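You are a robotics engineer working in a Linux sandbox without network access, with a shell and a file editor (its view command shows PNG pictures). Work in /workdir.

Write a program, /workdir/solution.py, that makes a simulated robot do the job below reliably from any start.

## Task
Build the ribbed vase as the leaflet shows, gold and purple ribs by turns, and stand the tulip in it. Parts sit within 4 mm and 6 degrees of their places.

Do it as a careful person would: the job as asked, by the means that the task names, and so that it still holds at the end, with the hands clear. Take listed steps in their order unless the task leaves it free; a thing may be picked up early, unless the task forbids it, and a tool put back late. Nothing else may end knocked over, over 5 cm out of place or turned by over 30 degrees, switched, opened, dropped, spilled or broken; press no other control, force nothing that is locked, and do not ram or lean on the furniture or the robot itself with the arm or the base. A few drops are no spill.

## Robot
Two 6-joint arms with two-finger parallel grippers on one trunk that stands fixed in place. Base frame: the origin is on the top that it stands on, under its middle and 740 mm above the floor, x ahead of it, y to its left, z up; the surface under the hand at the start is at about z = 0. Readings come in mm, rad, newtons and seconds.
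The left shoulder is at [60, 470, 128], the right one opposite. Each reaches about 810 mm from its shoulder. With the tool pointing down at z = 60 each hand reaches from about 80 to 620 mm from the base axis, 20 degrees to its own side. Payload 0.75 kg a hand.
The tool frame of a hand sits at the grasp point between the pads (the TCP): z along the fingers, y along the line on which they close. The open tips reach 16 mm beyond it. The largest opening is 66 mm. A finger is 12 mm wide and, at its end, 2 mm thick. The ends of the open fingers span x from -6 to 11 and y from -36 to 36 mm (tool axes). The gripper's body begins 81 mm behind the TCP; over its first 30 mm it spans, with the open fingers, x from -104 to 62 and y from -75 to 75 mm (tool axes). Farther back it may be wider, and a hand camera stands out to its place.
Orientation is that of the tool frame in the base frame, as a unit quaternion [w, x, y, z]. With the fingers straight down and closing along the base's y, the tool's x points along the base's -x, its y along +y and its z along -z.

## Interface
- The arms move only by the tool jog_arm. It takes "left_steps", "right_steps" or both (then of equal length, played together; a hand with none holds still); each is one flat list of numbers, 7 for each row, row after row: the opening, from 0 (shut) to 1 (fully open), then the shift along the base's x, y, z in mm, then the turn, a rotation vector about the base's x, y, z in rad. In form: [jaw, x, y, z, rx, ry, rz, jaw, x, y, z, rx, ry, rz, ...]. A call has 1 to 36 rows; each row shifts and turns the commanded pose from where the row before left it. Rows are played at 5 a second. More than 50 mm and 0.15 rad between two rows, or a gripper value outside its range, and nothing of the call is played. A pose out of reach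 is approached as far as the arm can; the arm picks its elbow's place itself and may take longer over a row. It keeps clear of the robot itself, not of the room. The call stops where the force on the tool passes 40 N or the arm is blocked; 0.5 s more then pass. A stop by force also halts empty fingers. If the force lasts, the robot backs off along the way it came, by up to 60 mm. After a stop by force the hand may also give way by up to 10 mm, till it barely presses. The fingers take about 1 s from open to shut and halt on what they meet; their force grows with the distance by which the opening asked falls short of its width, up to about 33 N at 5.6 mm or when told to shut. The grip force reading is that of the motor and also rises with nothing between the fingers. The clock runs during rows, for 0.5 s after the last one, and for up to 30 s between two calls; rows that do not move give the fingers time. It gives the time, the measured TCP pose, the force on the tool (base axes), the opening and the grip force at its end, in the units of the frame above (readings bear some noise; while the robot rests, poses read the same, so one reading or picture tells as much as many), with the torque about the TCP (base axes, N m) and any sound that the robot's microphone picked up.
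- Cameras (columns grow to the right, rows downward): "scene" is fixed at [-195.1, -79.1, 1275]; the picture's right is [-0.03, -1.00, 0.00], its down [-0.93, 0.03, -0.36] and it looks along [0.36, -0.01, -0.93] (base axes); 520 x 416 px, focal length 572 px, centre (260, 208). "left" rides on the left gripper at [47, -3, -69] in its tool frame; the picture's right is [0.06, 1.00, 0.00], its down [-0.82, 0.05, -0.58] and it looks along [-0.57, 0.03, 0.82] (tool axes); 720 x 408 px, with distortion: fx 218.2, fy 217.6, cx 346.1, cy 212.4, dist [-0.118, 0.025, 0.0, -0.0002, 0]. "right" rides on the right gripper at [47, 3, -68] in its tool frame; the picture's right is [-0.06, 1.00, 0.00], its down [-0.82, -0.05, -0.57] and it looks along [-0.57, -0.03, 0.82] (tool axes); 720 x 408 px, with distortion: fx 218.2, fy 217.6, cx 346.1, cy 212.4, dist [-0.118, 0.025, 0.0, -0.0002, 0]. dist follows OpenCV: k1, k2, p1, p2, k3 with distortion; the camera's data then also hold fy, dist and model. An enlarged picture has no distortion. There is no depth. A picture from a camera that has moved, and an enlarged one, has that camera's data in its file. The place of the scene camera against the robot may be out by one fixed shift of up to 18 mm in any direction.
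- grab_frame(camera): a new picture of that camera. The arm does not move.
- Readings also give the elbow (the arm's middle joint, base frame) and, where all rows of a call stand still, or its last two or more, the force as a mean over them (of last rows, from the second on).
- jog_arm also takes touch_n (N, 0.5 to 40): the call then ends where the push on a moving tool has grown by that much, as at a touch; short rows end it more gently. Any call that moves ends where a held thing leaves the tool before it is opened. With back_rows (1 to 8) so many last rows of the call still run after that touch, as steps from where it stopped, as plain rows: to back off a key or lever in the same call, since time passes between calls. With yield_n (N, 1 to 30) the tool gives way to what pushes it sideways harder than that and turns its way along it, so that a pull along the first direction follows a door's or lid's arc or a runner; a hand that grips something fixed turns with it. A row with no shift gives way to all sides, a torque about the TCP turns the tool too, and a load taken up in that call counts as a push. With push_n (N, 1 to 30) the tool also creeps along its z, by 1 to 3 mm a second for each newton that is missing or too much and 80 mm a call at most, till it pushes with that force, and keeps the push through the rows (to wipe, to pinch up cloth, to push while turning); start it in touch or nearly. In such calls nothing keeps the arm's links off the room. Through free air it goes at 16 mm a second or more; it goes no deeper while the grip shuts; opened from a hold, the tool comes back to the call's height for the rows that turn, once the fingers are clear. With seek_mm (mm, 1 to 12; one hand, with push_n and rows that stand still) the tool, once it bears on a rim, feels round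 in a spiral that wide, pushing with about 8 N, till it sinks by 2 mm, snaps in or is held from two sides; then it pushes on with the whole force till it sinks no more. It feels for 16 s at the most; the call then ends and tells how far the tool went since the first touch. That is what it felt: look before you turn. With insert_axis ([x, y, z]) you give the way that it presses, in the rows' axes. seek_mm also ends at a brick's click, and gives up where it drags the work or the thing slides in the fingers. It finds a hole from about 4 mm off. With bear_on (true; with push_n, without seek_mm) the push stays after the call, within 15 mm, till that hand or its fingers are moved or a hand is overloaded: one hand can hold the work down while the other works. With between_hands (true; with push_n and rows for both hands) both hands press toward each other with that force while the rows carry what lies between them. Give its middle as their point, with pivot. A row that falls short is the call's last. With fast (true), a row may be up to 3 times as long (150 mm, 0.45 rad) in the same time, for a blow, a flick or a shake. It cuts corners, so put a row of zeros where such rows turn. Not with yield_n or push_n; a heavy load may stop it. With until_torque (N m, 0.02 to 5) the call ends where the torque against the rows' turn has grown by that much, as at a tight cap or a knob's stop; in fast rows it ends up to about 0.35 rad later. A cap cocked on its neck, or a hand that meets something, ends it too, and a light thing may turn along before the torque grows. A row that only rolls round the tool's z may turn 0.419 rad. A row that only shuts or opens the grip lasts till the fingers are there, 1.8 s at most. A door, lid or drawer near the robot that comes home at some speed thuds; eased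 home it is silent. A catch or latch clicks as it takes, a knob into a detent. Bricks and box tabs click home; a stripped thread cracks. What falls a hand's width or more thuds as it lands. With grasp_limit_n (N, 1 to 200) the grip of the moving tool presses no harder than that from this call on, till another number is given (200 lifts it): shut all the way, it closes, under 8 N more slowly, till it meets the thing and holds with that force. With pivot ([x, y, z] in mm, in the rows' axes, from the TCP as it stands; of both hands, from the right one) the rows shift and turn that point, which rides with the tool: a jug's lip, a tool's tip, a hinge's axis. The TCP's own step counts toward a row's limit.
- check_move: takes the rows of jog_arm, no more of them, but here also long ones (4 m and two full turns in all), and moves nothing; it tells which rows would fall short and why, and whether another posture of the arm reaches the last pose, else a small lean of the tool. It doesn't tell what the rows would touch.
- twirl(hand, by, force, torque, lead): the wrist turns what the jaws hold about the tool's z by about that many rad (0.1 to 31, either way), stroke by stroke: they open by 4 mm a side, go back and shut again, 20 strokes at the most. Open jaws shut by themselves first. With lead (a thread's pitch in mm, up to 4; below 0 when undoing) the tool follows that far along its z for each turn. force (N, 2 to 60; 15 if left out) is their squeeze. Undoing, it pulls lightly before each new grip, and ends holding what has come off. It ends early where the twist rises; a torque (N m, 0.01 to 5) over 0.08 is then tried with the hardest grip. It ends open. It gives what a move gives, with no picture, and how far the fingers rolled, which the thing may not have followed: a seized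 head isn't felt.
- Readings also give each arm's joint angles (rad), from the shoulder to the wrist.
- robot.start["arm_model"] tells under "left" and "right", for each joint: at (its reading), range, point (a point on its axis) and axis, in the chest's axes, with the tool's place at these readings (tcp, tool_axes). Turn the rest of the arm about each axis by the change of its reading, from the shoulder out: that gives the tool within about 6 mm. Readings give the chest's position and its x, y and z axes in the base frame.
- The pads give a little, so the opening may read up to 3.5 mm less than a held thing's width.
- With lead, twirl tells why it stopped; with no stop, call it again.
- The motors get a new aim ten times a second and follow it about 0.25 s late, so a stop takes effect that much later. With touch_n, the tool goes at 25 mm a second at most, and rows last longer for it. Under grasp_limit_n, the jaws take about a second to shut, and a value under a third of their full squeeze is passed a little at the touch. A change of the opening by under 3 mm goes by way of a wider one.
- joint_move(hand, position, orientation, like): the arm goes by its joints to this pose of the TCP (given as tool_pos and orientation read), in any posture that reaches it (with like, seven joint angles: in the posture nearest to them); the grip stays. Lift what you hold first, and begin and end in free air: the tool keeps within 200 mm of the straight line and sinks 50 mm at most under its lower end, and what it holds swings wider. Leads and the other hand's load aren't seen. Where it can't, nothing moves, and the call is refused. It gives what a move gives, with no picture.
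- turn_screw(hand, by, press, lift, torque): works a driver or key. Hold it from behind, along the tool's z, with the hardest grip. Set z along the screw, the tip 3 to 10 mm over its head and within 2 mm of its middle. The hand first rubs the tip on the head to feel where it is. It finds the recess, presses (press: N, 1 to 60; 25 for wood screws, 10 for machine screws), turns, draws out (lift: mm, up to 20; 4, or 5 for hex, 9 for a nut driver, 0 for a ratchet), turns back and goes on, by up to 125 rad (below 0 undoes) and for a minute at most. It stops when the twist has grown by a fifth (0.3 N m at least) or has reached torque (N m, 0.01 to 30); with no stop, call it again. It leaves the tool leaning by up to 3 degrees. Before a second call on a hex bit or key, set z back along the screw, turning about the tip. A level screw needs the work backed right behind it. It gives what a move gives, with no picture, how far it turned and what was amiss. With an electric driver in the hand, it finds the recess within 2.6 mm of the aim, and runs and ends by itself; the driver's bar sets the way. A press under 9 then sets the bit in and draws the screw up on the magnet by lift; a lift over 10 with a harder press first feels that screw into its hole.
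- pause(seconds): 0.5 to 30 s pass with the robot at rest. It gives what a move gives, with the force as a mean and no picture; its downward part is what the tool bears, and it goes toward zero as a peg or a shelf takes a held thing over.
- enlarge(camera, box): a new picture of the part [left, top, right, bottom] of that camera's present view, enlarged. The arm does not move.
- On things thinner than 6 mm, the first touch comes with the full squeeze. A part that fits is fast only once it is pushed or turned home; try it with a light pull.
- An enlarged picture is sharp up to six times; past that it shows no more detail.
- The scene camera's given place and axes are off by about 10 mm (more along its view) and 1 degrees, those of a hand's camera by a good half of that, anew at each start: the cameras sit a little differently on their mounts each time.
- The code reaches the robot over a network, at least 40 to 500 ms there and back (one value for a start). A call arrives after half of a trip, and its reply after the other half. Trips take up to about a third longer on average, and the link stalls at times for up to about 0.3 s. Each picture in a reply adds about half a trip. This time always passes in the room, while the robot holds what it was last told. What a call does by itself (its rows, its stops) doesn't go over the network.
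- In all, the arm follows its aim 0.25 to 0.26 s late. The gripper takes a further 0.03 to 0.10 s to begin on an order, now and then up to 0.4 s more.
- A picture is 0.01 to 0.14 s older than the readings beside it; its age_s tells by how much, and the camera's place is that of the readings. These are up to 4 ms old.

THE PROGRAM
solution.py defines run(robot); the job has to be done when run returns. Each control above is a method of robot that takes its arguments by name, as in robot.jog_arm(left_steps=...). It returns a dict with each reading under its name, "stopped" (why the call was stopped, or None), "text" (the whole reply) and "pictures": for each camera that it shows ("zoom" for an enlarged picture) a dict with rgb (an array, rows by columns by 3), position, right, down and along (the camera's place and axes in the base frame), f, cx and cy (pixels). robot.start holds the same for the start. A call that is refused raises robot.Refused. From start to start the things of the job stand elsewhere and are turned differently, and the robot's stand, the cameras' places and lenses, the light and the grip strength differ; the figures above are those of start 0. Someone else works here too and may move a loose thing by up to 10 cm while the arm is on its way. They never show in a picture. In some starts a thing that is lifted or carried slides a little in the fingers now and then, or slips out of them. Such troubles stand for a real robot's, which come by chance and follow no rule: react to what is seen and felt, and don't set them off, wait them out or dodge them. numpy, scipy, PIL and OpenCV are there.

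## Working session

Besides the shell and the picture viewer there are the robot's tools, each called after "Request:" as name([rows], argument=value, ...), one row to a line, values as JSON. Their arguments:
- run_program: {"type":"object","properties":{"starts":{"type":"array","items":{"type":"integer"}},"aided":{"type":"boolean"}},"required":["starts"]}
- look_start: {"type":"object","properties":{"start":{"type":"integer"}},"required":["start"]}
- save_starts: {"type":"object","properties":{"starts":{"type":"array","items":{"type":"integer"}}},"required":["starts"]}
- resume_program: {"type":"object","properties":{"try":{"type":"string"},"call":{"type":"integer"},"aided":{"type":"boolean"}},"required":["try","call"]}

Start 0 reads:
time_s: 0.0
left_tool_pos: [331.0, 127.8, 224.6]
left_orientation: [-0.004, 0.001, 1.0, 0.005]
left_wrist_force: [-0.5, 1.3, 0.6]
left_torque: [0.01, 0.01, 0.0]
left_finger_gap: 66.0
left_finger_force: 0.1
left_joint angles: [0.902, 0.279, 0.0, 1.21, 0.0, 1.665, 0.899]
left_elbow: [147.0, 360.5, 399.2]
right_tool_pos: [317.7, -156.8, 224.8]
right_orientation: [-0.003, 0.003, 1.0, -0.004]
right_wrist_force: [0.1, 0.4, -0.2]
right_torque: [0.02, 0.0, 0.01]
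right_finger_gap: 66.1
right_finger_force: 0.1
right_joint angles: [0.883, 0.166, 0.0, 1.37, 0.0, 1.618, 0.887]
right_elbow: [129.0, -383.8, 414.7]
chest position: [0.0, -0.1, 128.0]
chest axes: [[1.0, 0.0, 0.0], [0.0, 1.0, 0.0], [0.0, 0.0, 1.0]]
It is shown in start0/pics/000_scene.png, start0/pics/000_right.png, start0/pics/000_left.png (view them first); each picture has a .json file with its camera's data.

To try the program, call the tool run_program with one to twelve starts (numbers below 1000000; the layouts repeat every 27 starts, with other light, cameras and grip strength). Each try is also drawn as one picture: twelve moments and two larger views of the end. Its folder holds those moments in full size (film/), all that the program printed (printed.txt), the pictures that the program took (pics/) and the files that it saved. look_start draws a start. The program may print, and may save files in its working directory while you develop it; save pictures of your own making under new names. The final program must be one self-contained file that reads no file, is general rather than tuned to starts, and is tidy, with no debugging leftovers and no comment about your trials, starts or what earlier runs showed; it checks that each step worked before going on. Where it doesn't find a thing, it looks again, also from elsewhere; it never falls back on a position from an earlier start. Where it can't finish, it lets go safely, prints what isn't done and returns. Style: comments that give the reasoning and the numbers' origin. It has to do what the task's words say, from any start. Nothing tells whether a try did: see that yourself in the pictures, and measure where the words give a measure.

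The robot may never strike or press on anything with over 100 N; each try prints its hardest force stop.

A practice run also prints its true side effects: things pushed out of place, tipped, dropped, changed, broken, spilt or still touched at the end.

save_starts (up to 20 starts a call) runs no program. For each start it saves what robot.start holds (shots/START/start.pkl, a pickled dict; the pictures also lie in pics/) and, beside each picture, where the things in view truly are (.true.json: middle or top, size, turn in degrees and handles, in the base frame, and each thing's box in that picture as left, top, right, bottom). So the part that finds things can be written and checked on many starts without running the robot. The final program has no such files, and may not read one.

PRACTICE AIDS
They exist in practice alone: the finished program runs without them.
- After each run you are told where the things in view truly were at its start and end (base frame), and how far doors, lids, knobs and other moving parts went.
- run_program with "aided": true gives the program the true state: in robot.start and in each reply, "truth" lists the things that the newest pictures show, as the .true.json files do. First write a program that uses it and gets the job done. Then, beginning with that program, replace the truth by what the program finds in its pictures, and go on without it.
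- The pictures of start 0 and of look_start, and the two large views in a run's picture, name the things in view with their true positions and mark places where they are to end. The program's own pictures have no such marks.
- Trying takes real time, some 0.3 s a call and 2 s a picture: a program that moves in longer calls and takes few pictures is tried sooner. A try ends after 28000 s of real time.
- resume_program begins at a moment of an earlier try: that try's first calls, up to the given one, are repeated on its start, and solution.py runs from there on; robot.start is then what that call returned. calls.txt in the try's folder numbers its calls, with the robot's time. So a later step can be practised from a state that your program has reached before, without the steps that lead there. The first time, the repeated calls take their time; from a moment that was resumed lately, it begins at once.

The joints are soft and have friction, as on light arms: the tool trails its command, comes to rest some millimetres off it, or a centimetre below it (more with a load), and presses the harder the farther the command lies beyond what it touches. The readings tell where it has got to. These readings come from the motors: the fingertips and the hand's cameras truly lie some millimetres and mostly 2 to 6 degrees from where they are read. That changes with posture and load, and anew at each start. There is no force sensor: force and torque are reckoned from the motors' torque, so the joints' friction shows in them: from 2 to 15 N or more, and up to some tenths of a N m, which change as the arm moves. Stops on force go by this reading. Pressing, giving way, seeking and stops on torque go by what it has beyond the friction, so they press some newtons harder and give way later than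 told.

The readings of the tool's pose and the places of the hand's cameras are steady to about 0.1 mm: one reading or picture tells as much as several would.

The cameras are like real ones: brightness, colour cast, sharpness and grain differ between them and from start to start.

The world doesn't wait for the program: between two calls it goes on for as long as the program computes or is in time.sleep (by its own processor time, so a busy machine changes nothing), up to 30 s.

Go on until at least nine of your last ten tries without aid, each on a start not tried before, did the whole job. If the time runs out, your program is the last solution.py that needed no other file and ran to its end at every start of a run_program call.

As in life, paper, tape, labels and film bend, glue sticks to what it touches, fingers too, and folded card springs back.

```bash
cd /workdir; ls -laR . | head -50; nproc; free -g; python3 -c "import numpy, scipy, cv2, PIL; print(numpy.__version__, scipy.__version__, cv2.__version__, PIL.__version__)"; python3 --version
```

```text
.:
total 16
drwxr-xr-x  4 agent agent 4096 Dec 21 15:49 .
drwxr-xr-x 22 root  root  4096 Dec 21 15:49 ..
drwxr-xr-x  2 agent agent 4096 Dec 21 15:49 pics
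drwxr-xr-x  3 agent agent 4096 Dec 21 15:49 start0

./pics:
total 8
drwxr-xr-x 2 agent agent 4096 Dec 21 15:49 .
drwxr-xr-x 4 agent agent 4096 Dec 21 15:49 ..

./start0:
total 12
drwxr-xr-x 3 agent agent 4096 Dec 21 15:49 .
drwxr-xr-x 4 agent agent 4096 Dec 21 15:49 ..
drwxr-xr-x 2 agent agent 4096 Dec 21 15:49 pics

./start0/pics:
total 1044
drwxr-xr-x 2 agent agent   4096 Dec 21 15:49 .
drwxr-xr-x 3 agent agent   4096 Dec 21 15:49 ..
-rw-r--r-- 1 agent agent    268 Jan  1  1970 000_left.json
-rw-r--r-- 1 agent agent 368725 Jan  1  1970 000_left.png
-rw-r--r-- 1 agent agent    271 Jan  1  1970 000_right.json
-rw-r--r-- 1 agent agent 373734 Jan  1  1970 000_right.png
-rw-r--r-- 1 agent agent    194 Jan  1  1970 000_scene.json
-rw-r--r-- 1 agent agent 295484 Jan  1  1970 000_scene.png
2
               total        used        free      shared  buff/cache   available
Mem:               3           0           3           0           0           3
Swap:              0           0           0
2.3.5 1.16.1 4.12.0 12.3.0
Python 3.13.15
```

View /workdir/start0/pics/000_scene.png

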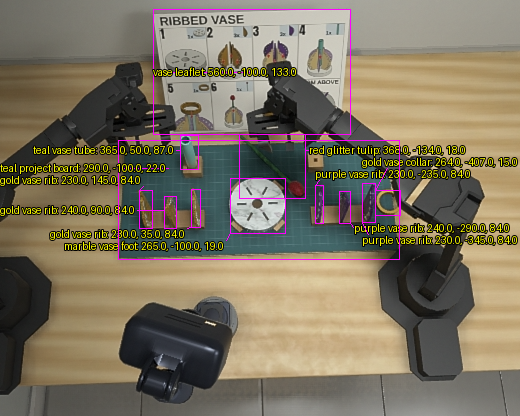

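View /workdir/start0/pics/000_right.png

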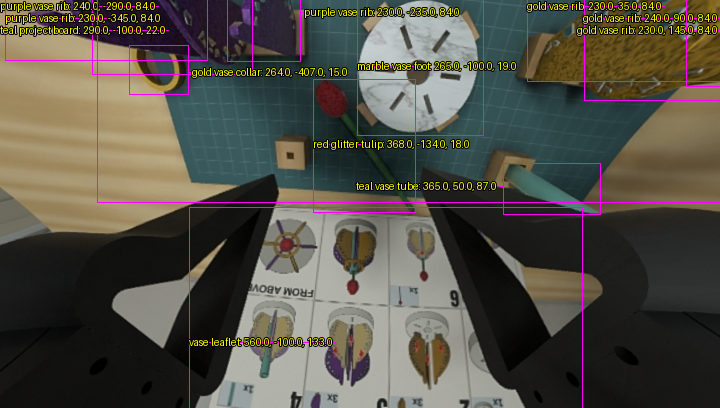

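View /workdir/start0/pics/000_left.png

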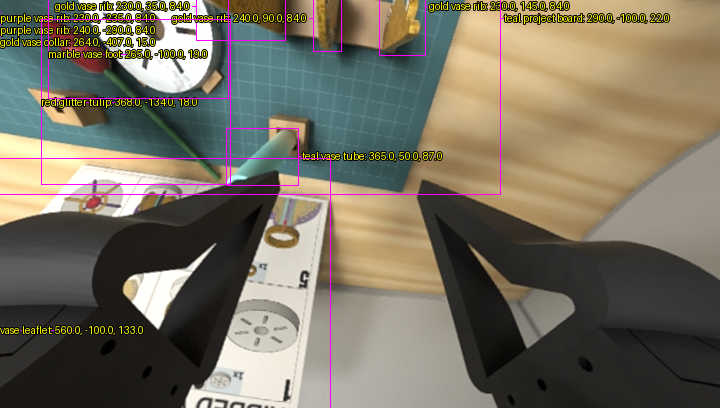

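Request:
save_starts(starts=[0,1,2,3,4,5,6,7,8,9,10,11,12,13,14,15,16,17,18,19])

```text
shots/0: start.pkl, pics/000_scene.true.json, pics/000_right.true.json, pics/000_left.true.json
shots/1: start.pkl, pics/000_scene.true.json, pics/000_right.true.json, pics/000_left.true.json
shots/2: start.pkl, pics/000_scene.true.json, pics/000_right.true.json, pics/000_left.true.json
shots/3: start.pkl, pics/000_scene.true.json, pics/000_right.true.json, pics/000_left.true.json
shots/4: start.pkl, pics/000_scene.true.json, pics/000_right.true.json, pics/000_left.true.json
shots/5: start.pkl, pics/000_scene.true.json, pics/000_right.true.json, pics/000_left.true.json
shots/6: start.pkl, pics/000_scene.true.json, pics/000_right.true.json, pics/000_left.true.json
shots/7: start.pkl, pics/000_scene.true.json, pics/000_right.true.json, pics/000_left.true.json
shots/8: start.pkl, pics/000_scene.true.json, pics/000_right.true.json, pics/000_left.true.json
shots/9: start.pkl, pics/000_scene.true.json, pics/000_right.true.json, pics/000_left.true.json
shots/10: start.pkl, pics/000_scene.true.json, pics/000_right.true.json, pics/000_left.true.json
shots/11: start.pkl, pics/000_scene.true.json, pics/000_right.true.json, pics/000_left.true.json
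shots/12: start.pkl, pics/000_scene.true.json, pics/000_right.true.json, pics/000_left.true.json
shots/13: start.pkl, pics/000_scene.true.json, pics/000_right.true.json, pics/000_left.true.json
shots/14: start.pkl, pics/000_scene.true.json, pics/000_right.true.json, pics/000_left.true.json
shots/15: start.pkl, pics/000_scene.true.json, pics/000_right.true.json, pics/000_left.true.json
shots/16: start.pkl, pics/000_scene.true.json, pics/000_right.true.json, pics/000_left.true.json
shots/17: start.pkl, pics/000_scene.true.json, pics/000_right.true.json, pics/000_left.true.json
shots/18: start.pkl, pics/000_scene.true.json, pics/000_right.true.json, pics/000_left.true.json
shots/19: start.pkl, pics/000_scene.true.json, pics/000_right.true.json, pics/000_left.true.json
```

```bash
cd /workdir; cat start0/pics/*.json; echo; ls -R shots | head -40; cat shots/0/pics/*scene*.true.json
```

```text
{"position": [283.7, 124.0, 292.9], "right": [-0.0571, 0.9983, 0.009], "down": [0.8215, 0.0419, 0.5687], "along": [0.5674, 0.0398, -0.8225], "f": 218.2, "cx": 346.1, "cy": 212.4, "fy": 217.6, "dist": [-0.118, 0.025, 0.0, -0.0002, 0], "model": "radial", "age_s": 0.015}{"position": [271.3, -154.1, 293.1], "right": [0.065, 0.9978, -0.0113], "down": [0.8212, -0.0471, 0.5686], "along": [0.5669, -0.0463, -0.8225], "f": 218.2, "cx": 346.1, "cy": 212.4, "fy": 217.6, "dist": [-0.118, 0.025, 0.0, -0.0002, 0], "model": "radial", "age_s": 0.017}{"position": [-195.1, -79.1, 1275.0], "right": [-0.032, -0.9995, 0.0], "down": [-0.9321, 0.0299, -0.361], "along": [0.3608, -0.0116, -0.9326], "f": 571.5, "cx": 260.0, "cy": 208.0, "age_s": 0.1}
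shots:
0
1
10
11
12
13
14
15
16
17
18
19
2
3
4
5
6
7
8
9

shots/0:
pics
start.pkl

shots/0/pics:
000_left.json
000_left.png
000_left.true.json
000_right.json
000_right.png
000_right.true.json
000_scene.json
000_scene.png
000_scene.true.json

shots/1:
pics
start.pkl
{"time_s": 0.0, "things": [{"name": "gold vase rib", "centre": [230.0, 35.0, 84.0], "size": [55.0, 7.0, 146.0], "yaw": -180.0, "tilt": 0, "foot_top_z": [11.0, 157.0], "box": [191, 189, 200, 227]}, {"name": "purple vase rib", "centre": [230.0, -235.0, 84.0], "size": [55.0, 7.0, 146.0], "yaw": -180.0, "tilt": 0, "foot_top_z": [11.0, 157.0], "box": [315, 185, 323, 223]}, {"name": "gold vase rib", "centre": [240.0, 90.0, 84.0], "size": [55.0, 7.0, 146.0], "yaw": 0.0, "tilt": 0, "foot_top_z": [11.0, 157.0], "box": [164, 196, 176, 228]}, {"name": "purple vase rib", "centre": [240.0, -290.0, 84.0], "size": [55.0, 7.0, 146.0], "yaw": 0.0, "tilt": 0, "foot_top_z": [11.0, 157.0], "box": [339, 191, 350, 223]}, {"name": "gold vase rib", "centre": [230.0, 145.0, 84.0], "size": [55.0, 7.0, 146.0], "yaw": -180.0, "tilt": 0, "foot_top_z": [11.0, 157.0], "box": [139, 190, 152, 228]}, {"name": "purple vase rib", "centre": [230.0, -345.0, 84.0], "size": [55.0, 7.0, 146.0], "yaw": -180.0, "tilt": 0, "foot_top_z": [11.0, 157.0], "box": [362, 183, 375, 222]}, {"name": "teal vase tube", "centre": [365.0, 50.0, 87.0], "size": [24.0, 24.0, 158.0], "yaw": -90.0, "tilt": 0, "foot_top_z": [8.0, 166.0], "box": [180, 135, 198, 169]}, {"name": "gold vase collar", "centre": [264.0, -407.0, 15.0], "size": [59.0, 59.0, 13.0], "yaw": -161.0, "tilt": 0, "foot_top_z": [8.0, 21.0], "box": [375, 190, 400, 215]}, {"name": "red glitter tulip", "centre": [368.0, -134.0, 18.0], "size": [34.0, 34.0, 222.0], "yaw": -50.0, "tilt": 86, "foot_top_z": [-7.0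, 44.0], "box": [239, 134, 305, 198]}, {"name": "marble vase foot", "centre": [265.0, -100.0, 19.0], "size": [128.0, 128.0, 22.0], "yaw": -90.0, "tilt": 0, "foot_top_z": [8.0, 30.0], "box": [230, 178, 285, 233]}, {"name": "teal project board", "centre": [290.0, -100.0, 22.0], "size": [640.0, 280.0, 43.0], "yaw": -90.0, "tilt": 0, "foot_top_z": [0.0, 43.0], "box": [118, 140, 399, 259]}, {"name": "vase leaflet", "centre": [560.0, -100.0, 133.0], "size": [420.0, 193.0, 265.0], "yaw": -90.0, "tilt": 0, "foot_top_z": [0.0, 265.0], "box": [153, 9, 350, 134]}]}
```

```bash
cd /workdir; cat > /tmp/a.py <<'E'
import pickle, json, numpy as np, cv2
s=pickle.load(open('shots/0/start.pkl','rb'))
for k,v in s.items():
    if k=='pictures':
        for c,p in v.items(): print(c,{a:(b if a!='rgb' else b.shape) for a,b in p.items()})
    else: print(k,v)
for i in range(20):
    t=json.load(open(f'shots/{i}/pics/000_scene.true.json'))
    print('---',i)
    for th in t['things']: print('  ',th['name'],th['centre'],th['size'],th['yaw'],th['tilt'])
ims=[cv2.imread(f'shots/{i}/pics/000_scene.png') for i in range(20)]
for k in range(2):
    rows=[np.hstack(ims[k*9+r*3:k*9+r*3+3]) for r in range(3)]
    cv2.imwrite(f'/tmp/m{k}.png',np.vstack(rows))
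E
python3 /tmp/a.py
```

```text
stopped None
text time_s: 0.0
left_tool_pos: [331.0, 127.8, 224.6]
left_orientation: [-0.004, 0.001, 1.0, 0.005]
left_wrist_force: [-0.5, 1.3, 0.6]
left_torque: [0.01, 0.01, 0.0]
left_finger_gap: 66.0
left_finger_force: 0.1
left_joint angles: [0.902, 0.279, 0.0, 1.21, 0.0, 1.665, 0.899]
left_elbow: [147.0, 360.5, 399.2]
right_tool_pos: [317.7, -156.8, 224.8]
right_orientation: [-0.003, 0.003, 1.0, -0.004]
right_wrist_force: [0.1, 0.4, -0.2]
right_torque: [0.02, 0.0, 0.01]
right_finger_gap: 66.1
right_finger_force: 0.1
right_joint angles: [0.883, 0.166, 0.0, 1.37, 0.0, 1.618, 0.887]
right_elbow: [129.0, -383.8, 414.7]
chest position: [0.0, -0.1, 128.0]
chest axes: [[1.0, 0.0, 0.0], [0.0, 1.0, 0.0], [0.0, 0.0, 1.0]]
time_s 0.0
left_tool_pos [331.0, 127.8, 224.6]
left_orientation [-0.004, 0.001, 1.0, 0.005]
left_wrist_force [-0.5, 1.3, 0.6]
left_torque [0.01, 0.01, 0.0]
left_finger_gap 66.0
left_finger_force 0.1
left_joint angles [0.902, 0.279, 0.0, 1.21, 0.0, 1.665, 0.899]
left_elbow [147.0, 360.5, 399.2]
right_tool_pos [317.7, -156.8, 224.8]
right_orientation [-0.003, 0.003, 1.0, -0.004]
right_wrist_force [0.1, 0.4, -0.2]
right_torque [0.02, 0.0, 0.01]
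right_finger_gap 66.1
right_finger_force 0.1
right_joint angles [0.883, 0.166, 0.0, 1.37, 0.0, 1.618, 0.887]
right_elbow [129.0, -383.8, 414.7]
chest position [0.0, -0.1, 128.0]
chest axes [[1.0, 0.0, 0.0], [0.0, 1.0, 0.0], [0.0, 0.0, 1.0]]
scene {'position': array([-195.1,  -79.1, 1275. ]), 'right': array([-0.032 , -0.9995,  0.    ]), 'down': array([-0.9321,  0.0299, -0.361 ]), 'along': array([ 0.3608, -0.0116, -0.9326]), 'f': 571.5, 'cx': 260.0, 'cy': 208.0, 'age_s': 0.1, 'rgb': (416, 520, 3)}
right {'position': array([ 271.3, -154.1,  293.1]), 'right': array([ 0.065 ,  0.9978, -0.0113]), 'down': array([ 0.8212, -0.0471,  0.5686]), 'along': array([ 0.5669, -0.0463, -0.8225]), 'f': 218.2, 'cx': 346.1, 'cy': 212.4, 'fy': 217.6, 'dist': array([-0.118 ,  0.025 ,  0.    , -0.0002,  0.    ]), 'model': 'radial', 'age_s': 0.017, 'rgb': (408, 720, 3)}
left {'position': array([283.7, 124. , 292.9]), 'right': array([-0.0571,  0.9983,  0.009 ]), 'down': array([0.8215, 0.0419, 0.5687]), 'along': array([ 0.5674,  0.0398, -0.8225]), 'f': 218.2, 'cx': 346.1, 'cy': 212.4, 'fy': 217.6, 'dist': array([-0.118 ,  0.025 ,  0.    , -0.0002,  0.    ]), 'model': 'radial', 'age_s': 0.015, 'rgb': (408, 720, 3)}
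arm_model {'left': {'at': [0.90181, 0.27908, 0.0, 1.21021, 0.0, 1.66452, 0.89972], 'range': [[-3.05433, 3.05433], [-1.81514, 1.22173], [0.0, 0.0], [0.03491, 3.10669], [-3.05433, 3.05433], [-1.8326, 2.19911], [-3.05433, 3.05433]], 'point': [[60.0, 470.0, -48.0], [60.0, 470.0, 0.0], [60.0, 470.0, 0.0], [146.8, 360.3, 272.0], [270.4, 203.9, 288.3], [332.2, 125.7, 296.4], [331.4, 126.7, 191.7]], 'axis': [[0.0, 0.0, -1.0], [0.7844, 0.6202, 0.0], [0.0, 0.0, 0.0], [0.7844, 0.6202, 0.0], [-0.6182, 0.7818, -0.0814], [0.7844, 0.6202, 0.0], [0.0076, -0.0097, 0.9999]], 'slides': [False, False, False, False, False, False, False], 'tcp': [330.8, 127.6, 96.7], 'tool_axes': [[-1.0, 0.0013, 0.0069], [0.0014, 1.0, 0.0096], [-0.0069, 0.0097, -0.9999]]}, 'right': {'at': [0.88226, 0.16633, 0.0, 1.36973, 0.00017, 1.61792, 0.8861], 'range': [[-3.05433, 3.05433], [-1.81514, 1.22173], [0.0, 0.0], [0.03491, 3.10669], [-3.05433, 3.05433], [-1.8326, 2.19911], [-3.05433, 3.05433]], 'point': [[60.0, -470.0, -48.0], [60.0, -470.0, 0.0], [60.0, -470.0, 0.0], [128.9, -386.3, 286.0], [255.9, -231.9, 293.0], [319.4, -154.8, 296.5], [318.6, -155.8, 191.7]], 'axis': [[0.0, 0.0, 1.0], [-0.7722, 0.6354, 0.0], [0.0, 0.0, 0.0], [-0.7722, 0.6354, 0.0], [0.635, 0.7717, 0.0347], [-0.7722, 0.6354, 0.0001], [-0.0079, -0.0095, -0.9999]], 'slides': [False, False, False, False, False, False, False], 'tcp': [317.9, -156.7, 96.7], 'tool_axes': [[-1.0, 0.0046, 0.0071], [0.0045, 0.9999, -0.0095], [-0.0071, -0.0095, -0.9999]]}}
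--- 0
   gold vase rib [230.0, 35.0, 84.0] [55.0, 7.0, 146.0] -180.0 0
   purple vase rib [230.0, -235.0, 84.0] [55.0, 7.0, 146.0] -180.0 0
   gold vase rib [240.0, 90.0, 84.0] [55.0, 7.0, 146.0] 0.0 0
   purple vase rib [240.0, -290.0, 84.0] [55.0, 7.0, 146.0] 0.0 0
   gold vase rib [230.0, 145.0, 84.0] [55.0, 7.0, 146.0] -180.0 0
   purple vase rib [230.0, -345.0, 84.0] [55.0, 7.0, 146.0] -180.0 0
   teal vase tube [365.0, 50.0, 87.0] [24.0, 24.0, 158.0] -90.0 0
   gold vase collar [264.0, -407.0, 15.0] [59.0, 59.0, 13.0] -161.0 0
   red glitter tulip [368.0, -134.0, 18.0] [34.0, 34.0, 222.0] -50.0 86
   marble vase foot [265.0, -100.0, 19.0] [128.0, 128.0, 22.0] -90.0 0
   teal project board [290.0, -100.0, 22.0] [640.0, 280.0, 43.0] -90.0 0
   vase leaflet [560.0, -100.0, 133.0] [420.0, 193.0, 265.0] -90.0 0
--- 1
   gold vase rib [280.0, 85.0, 84.0] [55.0, 7.0, 146.0] -180.0 0
   purple vase rib [280.0, -185.0, 84.0] [55.0, 7.0, 146.0] -180.0 0
   gold vase rib [290.0, 140.0, 84.0] [55.0, 7.0, 146.0] 0.0 0
   purple vase rib [290.0, -240.0, 84.0] [55.0, 7.0, 146.0] 0.0 0
   gold vase rib [280.0, 195.0, 84.0] [55.0, 7.0, 146.0] -180.0 0
   purple vase rib [280.0, -295.0, 84.0] [55.0, 7.0, 146.0] -180.0 0
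   teal vase tube [415.0, 100.0, 87.0] [24.0, 24.0, 158.0] -90.0 0
   gold vase collar [431.0, -309.0, 15.0] [59.0, 59.0, 13.0] 87.0 0
   red glitter tulip [378.0, -214.0, 19.0] [34.0, 34.0, 222.0] -179.0 86
   marble vase foot [315.0, -50.0, 19.0] [128.0, 128.0, 22.0] -90.0 0
   teal project board [340.0, -50.0, 22.0] [640.0, 280.0, 43.0] -90.0 0
   vase leaflet [594.0, 33.0, 133.0] [420.0, 193.0, 265.0] -91.0 0
--- 2
   gold vase rib [180.0, 85.0, 84.0] [55.0, 7.0, 146.0] -180.0 0
   purple vase rib [180.0, -185.0, 84.0] [55.0, 7.0, 146.0] -180.0 0
   gold vase rib [190.0, 140.0, 84.0] [55.0, 7.0, 146.0] 0.0 0
   purple vase rib [190.0, -240.0, 84.0] [55.0, 7.0, 146.0] 0.0 0
   gold vase rib [180.0, 195.0, 84.0] [55.0, 7.0, 146.0] -180.0 0
   purple vase rib [180.0, -295.0, 84.0] [55.0, 7.0, 146.0] -180.0 0
   teal vase tube [315.0, 100.0, 87.0] [24.0, 24.0, 158.0] -90.0 0
   gold vase collar [96.0, -304.0, 14.0] [59.0, 59.0, 13.0] -170.0 15
   red glitter tulip [358.0, -171.0, 19.0] [34.0, 34.0, 222.0] -9.0 86
   marble vase foot [215.0, -50.0, 19.0] [128.0, 128.0, 22.0] -90.0 0
   teal project board [240.0, -50.0, 22.0] [640.0, 280.0, 43.0] -90.0 0
   vase leaflet [510.0, -50.0, 133.0] [420.0, 193.0, 265.0] -90.0 0
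--- 3
   gold vase rib [180.0, 135.0, 84.0] [55.0, 7.0, 146.0] -180.0 0
   purple vase rib [180.0, -135.0, 84.0] [55.0, 7.0, 146.0] -180.0 0
   gold vase rib [190.0, 190.0, 84.0] [55.0, 7.0, 146.0] 0.0 0
   purple vase rib [190.0, -190.0, 84.0] [55.0, 7.0, 146.0] 0.0 0
   gold vase rib [180.0, 245.0, 84.0] [55.0, 7.0, 146.0] -180.0 0
   purple vase rib [180.0, -245.0, 84.0] [55.0, 7.0, 146.0] -180.0 0
   teal vase tube [315.0, 150.0, 87.0] [24.0, 24.0, 158.0] -90.0 0
   gold vase collar [335.0, 75.0, 15.0] [59.0, 59.0, 13.0] 8.0 0
   red glitter tulip [338.0, -101.0, 19.0] [34.0, 34.0, 222.0] 179.0 86
--- 4
   gold vase rib [230.0, 35.0, 84.0] [55.0, 7.0, 146.0] 180.0 0
   purple vase rib [230.0, -235.0, 84.0] [55.0, 7.0, 146.0] 180.0 0
   gold vase rib [240.0, 90.0, 84.0] [55.0, 7.0, 146.0] 0.0 0
   purple vase rib [240.0, -290.0, 84.0] [55.0, 7.0, 146.0] 0.0 0
   gold vase rib [230.0, 145.0, 84.0] [55.0, 7.0, 146.0] 180.0 0
   purple vase rib [230.0, -345.0, 84.0] [55.0, 7.0, 146.0] 180.0 0
   teal vase tube [365.0, 50.0, 87.0] [24.0, 24.0, 158.0] -90.0 0
   gold vase collar [233.0, -441.0, 11.0] [59.0, 59.0, 13.0] -82.0 9
   red glitter tulip [378.0, -140.0, 18.0] [34.0, 34.0, 222.0] -39.0 86
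   marble vase foot [265.0, -100.0, 19.0] [128.0, 128.0, 22.0] -90.0 0
   teal project board [290.0, -100.0, 22.0] [640.0, 280.0, 43.0] -90.0 0
   vase leaflet [564.0, -89.0, 133.0] [420.0, 193.0, 265.0] -91.0 0
--- 5
   gold vase rib [180.0, 35.0, 84.0] [55.0, 7.0, 146.0] 180.0 0
   purple vase rib [180.0, -235.0, 84.0] [55.0, 7.0, 146.0] 180.0 0
   gold vase rib [190.0, 90.0, 84.0] [55.0, 7.0, 146.0] 0.0 0
   purple vase rib [190.0, -290.0, 84.0] [55.0, 7.0, 146.0] 0.0 0
   gold vase rib [180.0, 145.0, 84.0] [55.0, 7.0, 146.0] 180.0 0
   purple vase rib [180.0, -345.0, 84.0] [55.0, 7.0, 146.0] 180.0 0
   teal vase tube [315.0, 50.0, 87.0] [24.0, 24.0, 158.0] -90.0 0
   gold vase collar [308.0, -406.0, 15.0] [59.0, 59.0, 13.0] 153.0 0
   red glitter tulip [369.0, -134.0, 15.0] [34.0, 34.0, 222.0] 16.0 89
   vase leaflet [510.0, -100.0, 133.0] [420.0, 193.0, 265.0] -90.0 0
   marble vase foot [215.0, -100.0, 19.0] [128.0, 128.0, 22.0] -90.0 0
   teal project board [240.0, -100.0, 22.0] [640.0, 280.0, 43.0] -90.0 0
--- 6
   gold vase rib [230.0, 35.0, 84.0] [55.0, 7.0, 146.0] -180.0 0
   purple vase rib [230.0, -235.0, 84.0] [55.0, 7.0, 146.0] -180.0 0
   gold vase rib [240.0, 90.0, 84.0] [55.0, 7.0, 146.0] 0.0 0
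   purple vase rib [240.0, -290.0, 84.0] [55.0, 7.0, 146.0] 0.0 0
   gold vase rib [230.0, 145.0, 84.0] [55.0, 7.0, 146.0] -180.0 0
   purple vase rib [230.0, -345.0, 84.0] [55.0, 7.0, 146.0] -180.0 0
   teal vase tube [365.0, 50.0, 87.0] [24.0, 24.0, 158.0] -90.0 0
   gold vase collar [376.0, -402.0, 15.0] [59.0, 59.0, 13.0] 38.0 0
   red glitter tulip [368.0, -175.0, 16.0] [34.0, 34.0, 222.0] 118.0 88
   marble vase foot [265.0, -100.0, 19.0] [128.0, 128.0, 22.0] -90.0 0
   teal project board [290.0, -100.0, 22.0] [640.0, 280.0, 43.0] -90.0 0
   vase leaflet [560.0, -100.0, 133.0] [420.0, 193.0, 265.0] -90.0 0
--- 7
   gold vase rib [230.0, 35.0, 84.0] [55.0, 7.0, 146.0] -180.0 0
   purple vase rib [230.0, -235.0, 84.0] [55.0, 7.0, 146.0] -180.0 0
   gold vase rib [240.0, 90.0, 84.0] [55.0, 7.0, 146.0] 0.0 0
   purple vase rib [240.0, -290.0, 84.0] [55.0, 7.0, 146.0] 0.0 0
   gold vase rib [230.0, 145.0, 84.0] [55.0, 7.0, 146.0] -180.0 0
   purple vase rib [230.0, -345.0, 84.0] [55.0, 7.0, 146.0] -180.0 0
   teal vase tube [365.0, 50.0, 87.0] [24.0, 24.0, 158.0] -90.0 0
   gold vase collar [407.0, -381.0, 15.0] [59.0, 59.0, 13.0] 152.0 0
   red glitter tulip [328.0, -221.0, 19.0] [34.0, 34.0, 222.0] 147.0 86
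   marble vase foot [265.0, -100.0, 19.0] [128.0, 128.0, 22.0] -90.0 0
   teal project board [290.0, -100.0, 22.0] [640.0, 280.0, 43.0] -90.0 0
   vase leaflet [551.0, -110.0, 133.0] [420.0, 193.0, 265.0] -88.0 0
--- 8
   gold vase rib [180.0, 85.0, 84.0] [55.0, 7.0, 146.0] -180.0 0
   purple vase rib [180.0, -185.0, 84.0] [55.0, 7.0, 146.0] -180.0 0
   gold vase rib [190.0, 140.0, 84.0] [55.0, 7.0, 146.0] 0.0 0
   purple vase rib [190.0, -240.0, 84.0] [55.0, 7.0, 146.0] 0.0 0
   gold vase rib [180.0, 195.0, 84.0] [55.0, 7.0, 146.0] -180.0 0
   purple vase rib [180.0, -295.0, 84.0] [55.0, 7.0, 146.0] -180.0 0
   teal vase tube [315.0, 100.0, 87.0] [24.0, 24.0, 158.0] -90.0 0
   gold vase collar [292.0, -357.0, 15.0] [59.0, 59.0, 13.0] -92.0 0
   red glitter tulip [361.0, -118.0, 15.0] [34.0, 34.0, 222.0] -157.0 89
   vase leaflet [506.0, -54.0, 133.0] [420.0, 193.0, 265.0] -89.0 0
   teal project board [240.0, -50.0, 22.0] [640.0, 280.0, 43.0] -90.0 0
   marble vase foot [215.0, -50.0, 19.0] [128.0, 128.0, 22.0] -90.0 0
--- 9
   gold vase rib [180.0, 35.0, 84.0] [55.0, 7.0, 146.0] -180.0 0
   purple vase rib [180.0, -235.0, 84.0] [55.0, 7.0, 146.0] -180.0 0
   gold vase rib [190.0, 90.0, 84.0] [55.0, 7.0, 146.0] 0.0 0
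   purple vase rib [190.0, -290.0, 84.0] [55.0, 7.0, 146.0] 0.0 0
   gold vase rib [180.0, 145.0, 84.0] [55.0, 7.0, 146.0] -180.0 0
   purple vase rib [180.0, -345.0, 84.0] [55.0, 7.0, 146.0] -180.0 0
   teal vase tube [315.0, 50.0, 87.0] [24.0, 24.0, 158.0] -90.0 0
   gold vase collar [341.0, -347.0, 15.0] [59.0, 59.0, 13.0] 126.0 0
   red glitter tulip [375.0, -208.0, 15.0] [34.0, 34.0, 222.0] 165.0 89
   vase leaflet [510.0, -100.0, 133.0] [420.0, 193.0, 265.0] -90.0 0
   marble vase foot [215.0, -100.0, 19.0] [128.0, 128.0, 22.0] -90.0 0
   teal project board [240.0, -100.0, 22.0] [640.0, 280.0, 43.0] -90.0 0
--- 10
   gold vase rib [230.0, 35.0, 84.0] [55.0, 7.0, 146.0] -180.0 0
   purple vase rib [230.0, -235.0, 84.0] [55.0, 7.0, 146.0] -180.0 0
   gold vase rib [240.0, 90.0, 84.0] [55.0, 7.0, 146.0] 0.0 0
   purple vase rib [240.0, -290.0, 84.0] [55.0, 7.0, 146.0] 0.0 0
   gold vase rib [230.0, 145.0, 84.0] [55.0, 7.0, 146.0] -180.0 0
   purple vase rib [230.0, -345.0, 84.0] [55.0, 7.0, 146.0] -180.0 0
   teal vase tube [365.0, 50.0, 87.0] [24.0, 24.0, 158.0] -90.0 0
   gold vase collar [317.0, -400.0, 15.0] [59.0, 59.0, 13.0] 23.0 0
   red glitter tulip [388.0, -129.0, 19.0] [34.0, 34.0, 222.0] 26.0 86
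   marble vase foot [265.0, -100.0, 19.0] [128.0, 128.0, 22.0] -90.0 0
   teal project board [290.0, -100.0, 22.0] [640.0, 280.0, 43.0] -90.0 0
   vase leaflet [560.0, -100.0, 133.0] [420.0, 193.0, 265.0] -90.0 0
--- 11
   gold vase rib [180.0, 85.0, 84.0] [55.0, 7.0, 146.0] -180.0 0
   purple vase rib [180.0, -185.0, 84.0] [55.0, 7.0, 146.0] -180.0 0
   gold vase rib [190.0, 140.0, 84.0] [55.0, 7.0, 146.0] 0.0 0
   purple vase rib [190.0, -240.0, 84.0] [55.0, 7.0, 146.0] 0.0 0
   gold vase rib [180.0, 195.0, 84.0] [55.0, 7.0, 146.0] -180.0 0
   purple vase rib [180.0, -295.0, 84.0] [55.0, 7.0, 146.0] -180.0 0
   teal vase tube [315.0, 100.0, 87.0] [24.0, 24.0, 158.0] -90.0 0
   gold vase collar [349.0, -273.0, 15.0] [59.0, 59.0, 13.0] -172.0 0
   red glitter tulip [367.0, -123.0, 15.0] [34.0, 34.0, 222.0] -158.0 89
   vase leaflet [510.0, -50.0, 133.0] [420.0, 193.0, 265.0] -90.0 0
   marble vase foot [215.0, -50.0, 19.0] [128.0, 128.0, 22.0] -90.0 0
   teal project board [240.0, -50.0, 22.0] [640.0, 280.0, 43.0] -90.0 0
--- 12
   gold vase rib [230.0, 35.0, 84.0] [55.0, 7.0, 146.0] 180.0 0
   purple vase rib [230.0, -235.0, 84.0] [55.0, 7.0, 146.0] 180.0 0
   gold vase rib [240.0, 90.0, 84.0] [55.0, 7.0, 146.0] 0.0 0
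   purple vase rib [240.0, -290.0, 84.0] [55.0, 7.0, 146.0] 0.0 0
   gold vase rib [230.0, 145.0, 84.0] [55.0, 7.0, 146.0] 180.0 0
   purple vase rib [230.0, -345.0, 84.0] [55.0, 7.0, 146.0] 180.0 0
   teal vase tube [365.0, 50.0, 87.0] [24.0, 24.0, 158.0] -90.0 0
   gold vase collar [415.0, -411.0, 13.0] [59.0, 59.0, 13.0] -129.0 14
   red glitter tulip [371.0, -140.0, 19.0] [34.0, 34.0, 222.0] -32.0 86
   marble vase foot [265.0, -100.0, 19.0] [128.0, 128.0, 22.0] -90.0 0
   teal project board [290.0, -100.0, 22.0] [640.0, 280.0, 43.0] -90.0 0
   vase leaflet [560.0, -100.0, 133.0] [420.0, 193.0, 265.0] -90.0 0
--- 13
   gold vase rib [180.0, 85.0, 84.0] [55.0, 7.0, 146.0] 180.0 0
   purple vase rib [180.0, -185.0, 84.0] [55.0, 7.0, 146.0] 180.0 0
   gold vase rib [190.0, 140.0, 84.0] [55.0, 7.0, 146.0] 0.0 0
   purple vase rib [190.0, -240.0, 84.0] [55.0, 7.0, 146.0] 0.0 0
   gold vase rib [180.0, 195.0, 84.0] [55.0, 7.0, 146.0] 180.0 0
   purple vase rib [180.0, -295.0, 84.0] [55.0, 7.0, 146.0] 180.0 0
   teal vase tube [315.0, 100.0, 87.0] [24.0, 24.0, 158.0] -90.0 0
   gold vase collar [371.0, -331.0, 15.0] [59.0, 59.0, 13.0] -15.0 0
   red glitter tulip [362.0, -211.0, 16.0] [34.0, 34.0, 222.0] -15.0 84
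   vase leaflet [510.0, -50.0, 133.0] [420.0, 193.0, 265.0] -90.0 0
   marble vase foot [215.0, -50.0, 19.0] [128.0, 128.0, 22.0] -90.0 0
   teal project board [240.0, -50.0, 22.0] [640.0, 280.0, 43.0] -90.0 0
--- 14
   gold vase rib [230.0, 35.0, 84.0] [55.0, 7.0, 146.0] 180.0 0
   purple vase rib [230.0, -235.0, 84.0] [55.0, 7.0, 146.0] -179.0 0
   gold vase rib [240.0, 90.0, 84.0] [55.0, 7.0, 146.0] 0.0 0
   purple vase rib [240.0, -290.0, 84.0] [55.0, 7.0, 146.0] 0.0 0
   gold vase rib [230.0, 145.0, 84.0] [55.0, 7.0, 146.0] 180.0 0
   purple vase rib [230.0, -345.0, 84.0] [55.0, 7.0, 146.0] 180.0 0
   teal vase tube [365.0, 50.0, 87.0] [24.0, 24.0, 158.0] -90.0 0
   gold vase collar [348.0, -409.0, 15.0] [59.0, 59.0, 13.0] -89.0 0
   red glitter tulip [319.0, -210.0, 28.0] [34.0, 34.0, 222.0] 121.0 92
   marble vase foot [265.0, -100.0, 19.0] [128.0, 128.0, 22.0] -90.0 0
   teal project board [290.0, -100.0, 22.0] [640.0, 280.0, 43.0] -90.0 0
   vase leaflet [553.0, -135.0, 133.0] [420.0, 193.0, 265.0] -89.0 0
--- 15
   gold vase rib [180.0, 85.0, 84.0] [55.0, 7.0, 146.0] -180.0 0
   purple vase rib [180.0, -185.0, 84.0] [55.0, 7.0, 146.0] -180.0 0
   gold vase rib [190.0, 140.0, 84.0] [55.0, 7.0, 146.0] 0.0 0
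   purple vase rib [190.0, -240.0, 84.0] [55.0, 7.0, 146.0] 0.0 0
   gold vase rib [180.0, 195.0, 84.0] [55.0, 7.0, 146.0] -180.0 0
   purple vase rib [180.0, -295.0, 84.0] [55.0, 7.0, 146.0] -180.0 0
   teal vase tube [315.0, 100.0, 87.0] [24.0, 24.0, 158.0] -90.0 0
   gold vase collar [220.0, -389.0, 11.0] [59.0, 59.0, 13.0] -57.0 10
   red glitter tulip [366.0, -198.0, 15.0] [34.0, 34.0, 222.0] 23.0 89
   vase leaflet [510.0, -50.0, 133.0] [420.0, 193.0, 265.0] -90.0 0
   marble vase foot [215.0, -50.0, 19.0] [128.0, 128.0, 22.0] -90.0 0
   teal project board [240.0, -50.0, 22.0] [640.0, 280.0, 43.0] -90.0 0
--- 16
   gold vase rib [180.0, 35.0, 84.0] [55.0, 7.0, 146.0] -180.0 0
   purple vase rib [180.0, -235.0, 84.0] [55.0, 7.0, 146.0] -180.0 0
   gold vase rib [190.0, 90.0, 84.0] [55.0, 7.0, 146.0] 0.0 0
   purple vase rib [190.0, -290.0, 84.0] [55.0, 7.0, 146.0] 0.0 0
   gold vase rib [180.0, 145.0, 84.0] [55.0, 7.0, 146.0] -180.0 0
   purple vase rib [180.0, -345.0, 84.0] [55.0, 7.0, 146.0] -180.0 0
   teal vase tube [315.0, 50.0, 87.0] [24.0, 24.0, 158.0] -90.0 0
   gold vase collar [226.0, -472.0, 7.0] [59.0, 59.0, 13.0] -140.0 0
   red glitter tulip [333.0, -158.0, 18.0] [34.0, 34.0, 222.0] -43.0 85
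   vase leaflet [517.0, -84.0, 133.0] [420.0, 193.0, 265.0] -90.0 0
   marble vase foot [215.0, -100.0, 19.0] [128.0, 128.0, 22.0] -90.0 0
   teal project board [240.0, -100.0, 22.0] [640.0, 280.0, 43.0] -90.0 0
--- 17
   gold vase rib [230.0, 35.0, 84.0] [55.0, 7.0, 146.0] -180.0 0
   purple vase rib [230.0, -235.0, 84.0] [55.0, 7.0, 146.0] -180.0 0
   gold vase rib [240.0, 90.0, 84.0] [55.0, 7.0, 146.0] 0.0 0
   purple vase rib [240.0, -290.0, 84.0] [55.0, 7.0, 146.0] 0.0 0
   gold vase rib [230.0, 145.0, 84.0] [55.0, 7.0, 146.0] -180.0 0
   purple vase rib [230.0, -345.0, 84.0] [55.0, 7.0, 146.0] -180.0 0
   teal vase tube [365.0, 50.0, 87.0] [24.0, 24.0, 158.0] -90.0 0
   gold vase collar [209.0, -429.0, 13.0] [59.0, 59.0, 13.0] 95.0 12
   red glitter tulip [407.0, -130.0, 19.0] [34.0, 34.0, 222.0] 7.0 86
   marble vase foot [265.0, -100.0, 19.0] [128.0, 128.0, 22.0] -90.0 0
   teal project board [290.0, -100.0, 22.0] [640.0, 280.0, 43.0] -90.0 0
   vase leaflet [555.0, -81.0, 133.0] [420.0, 193.0, 265.0] -89.0 0
--- 18
   gold vase rib [280.0, 85.0, 84.0] [55.0, 7.0, 146.0] -180.0 0
   purple vase rib [280.0, -185.0, 84.0] [55.0, 7.0, 146.0] -180.0 0
   gold vase rib [290.0, 140.0, 84.0] [55.0, 7.0, 146.0] 0.0 0
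   purple vase rib [290.0, -240.0, 84.0] [55.0, 7.0, 146.0] 0.0 0
   gold vase rib [280.0, 195.0, 84.0] [55.0, 7.0, 146.0] -180.0 0
   purple vase rib [280.0, -295.0, 84.0] [55.0, 7.0, 146.0] -180.0 0
   teal vase tube [415.0, 100.0, 87.0] [24.0, 24.0, 158.0] -90.0 0
   gold vase collar [259.0, -356.0, 15.0] [59.0, 59.0, 13.0] 153.0 0
   red glitter tulip [378.0, -171.0, 19.0] [34.0, 34.0, 222.0] -36.0 86
   marble vase foot [315.0, -50.0, 19.0] [128.0, 128.0, 22.0] -90.0 0
   teal project board [340.0, -50.0, 22.0] [640.0, 280.0, 43.0] -90.0 0
   vase leaflet [596.0, -166.0, 133.0] [420.0, 193.0, 265.0] -91.0 0
--- 19
   gold vase rib [230.0, 35.0, 84.0] [55.0, 7.0, 146.0] -180.0 0
   purple vase rib [230.0, -235.0, 84.0] [55.0, 7.0, 146.0] -180.0 0
   gold vase rib [240.0, 90.0, 84.0] [55.0, 7.0, 146.0] 0.0 0
   purple vase rib [240.0, -290.0, 84.0] [55.0, 7.0, 146.0] 0.0 0
   gold vase rib [230.0, 145.0, 84.0] [55.0, 7.0, 146.0] -180.0 0
   purple vase rib [230.0, -345.0, 84.0] [55.0, 7.0, 146.0] -180.0 0
   teal vase tube [365.0, 50.0, 87.0] [24.0, 24.0, 158.0] -90.0 0
   gold vase collar [140.0, -247.0, 13.0] [59.0, 59.0, 13.0] -118.0 12
   red glitter tulip [373.0, -139.0, 18.0] [34.0, 34.0, 222.0] -53.0 85
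   marble vase foot [265.0, -100.0, 19.0] [128.0, 128.0, 22.0] -90.0 0
   teal project board [290.0, -100.0, 22.0] [640.0, 280.0, 43.0] -90.0 0
   vase leaflet [560.0, -100.0, 133.0] [420.0, 193.0, 265.0] -90.0 0
```

View /tmp/m0.png

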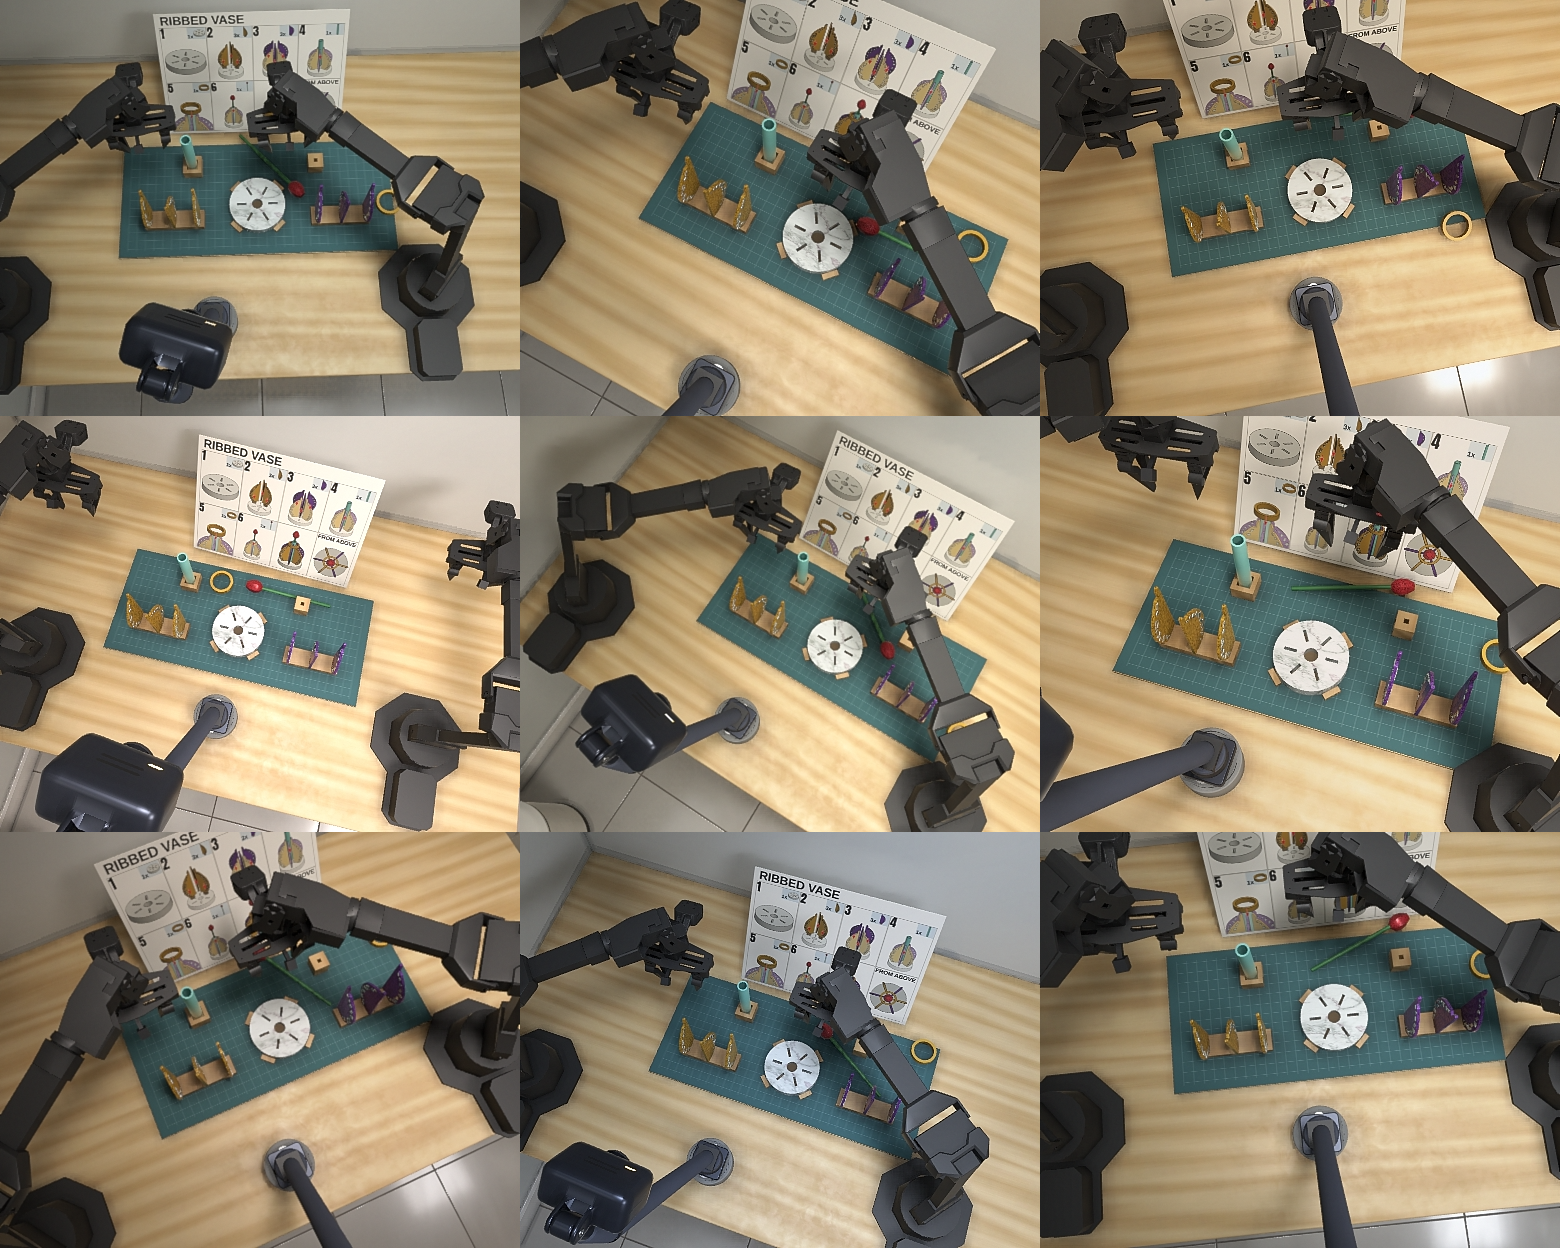

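Request:
save_starts(starts=[20,21,22,23,24,25,26,27,28,29,30,31,32,33,34,35,36,37,38,39])

```text
shots/20: start.pkl, pics/000_scene.true.json, pics/000_right.true.json, pics/000_left.true.json
shots/21: start.pkl, pics/000_scene.true.json, pics/000_right.true.json, pics/000_left.true.json
shots/22: start.pkl, pics/000_scene.true.json, pics/000_right.true.json, pics/000_left.true.json
shots/23: start.pkl, pics/000_scene.true.json, pics/000_right.true.json, pics/000_left.true.json
shots/24: start.pkl, pics/000_scene.true.json, pics/000_right.true.json, pics/000_left.true.json
shots/25: start.pkl, pics/000_scene.true.json, pics/000_right.true.json, pics/000_left.true.json
shots/26: start.pkl, pics/000_scene.true.json, pics/000_right.true.json, pics/000_left.true.json
shots/27: start.pkl, pics/000_scene.true.json, pics/000_right.true.json, pics/000_left.true.json
shots/28: start.pkl, pics/000_scene.true.json, pics/000_right.true.json, pics/000_left.true.json
shots/29: start.pkl, pics/000_scene.true.json, pics/000_right.true.json, pics/000_left.true.json
shots/30: start.pkl, pics/000_scene.true.json, pics/000_right.true.json, pics/000_left.true.json
shots/31: start.pkl, pics/000_scene.true.json, pics/000_right.true.json, pics/000_left.true.json
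shots/32: start.pkl, pics/000_scene.true.json, pics/000_right.true.json, pics/000_left.true.json
shots/33: start.pkl, pics/000_scene.true.json, pics/000_right.true.json, pics/000_left.true.json
shots/34: start.pkl, pics/000_scene.true.json, pics/000_right.true.json, pics/000_left.true.json
shots/35: start.pkl, pics/000_scene.true.json, pics/000_right.true.json, pics/000_left.true.json
shots/36: start.pkl, pics/000_scene.true.json, pics/000_right.true.json, pics/000_left.true.json
shots/37: start.pkl, pics/000_scene.true.json, pics/000_right.true.json, pics/000_left.true.json
shots/38: start.pkl, pics/000_scene.true.json, pics/000_right.true.json, pics/000_left.true.json
shots/39: start.pkl, pics/000_scene.true.json, pics/000_right.true.json, pics/000_left.true.json
```

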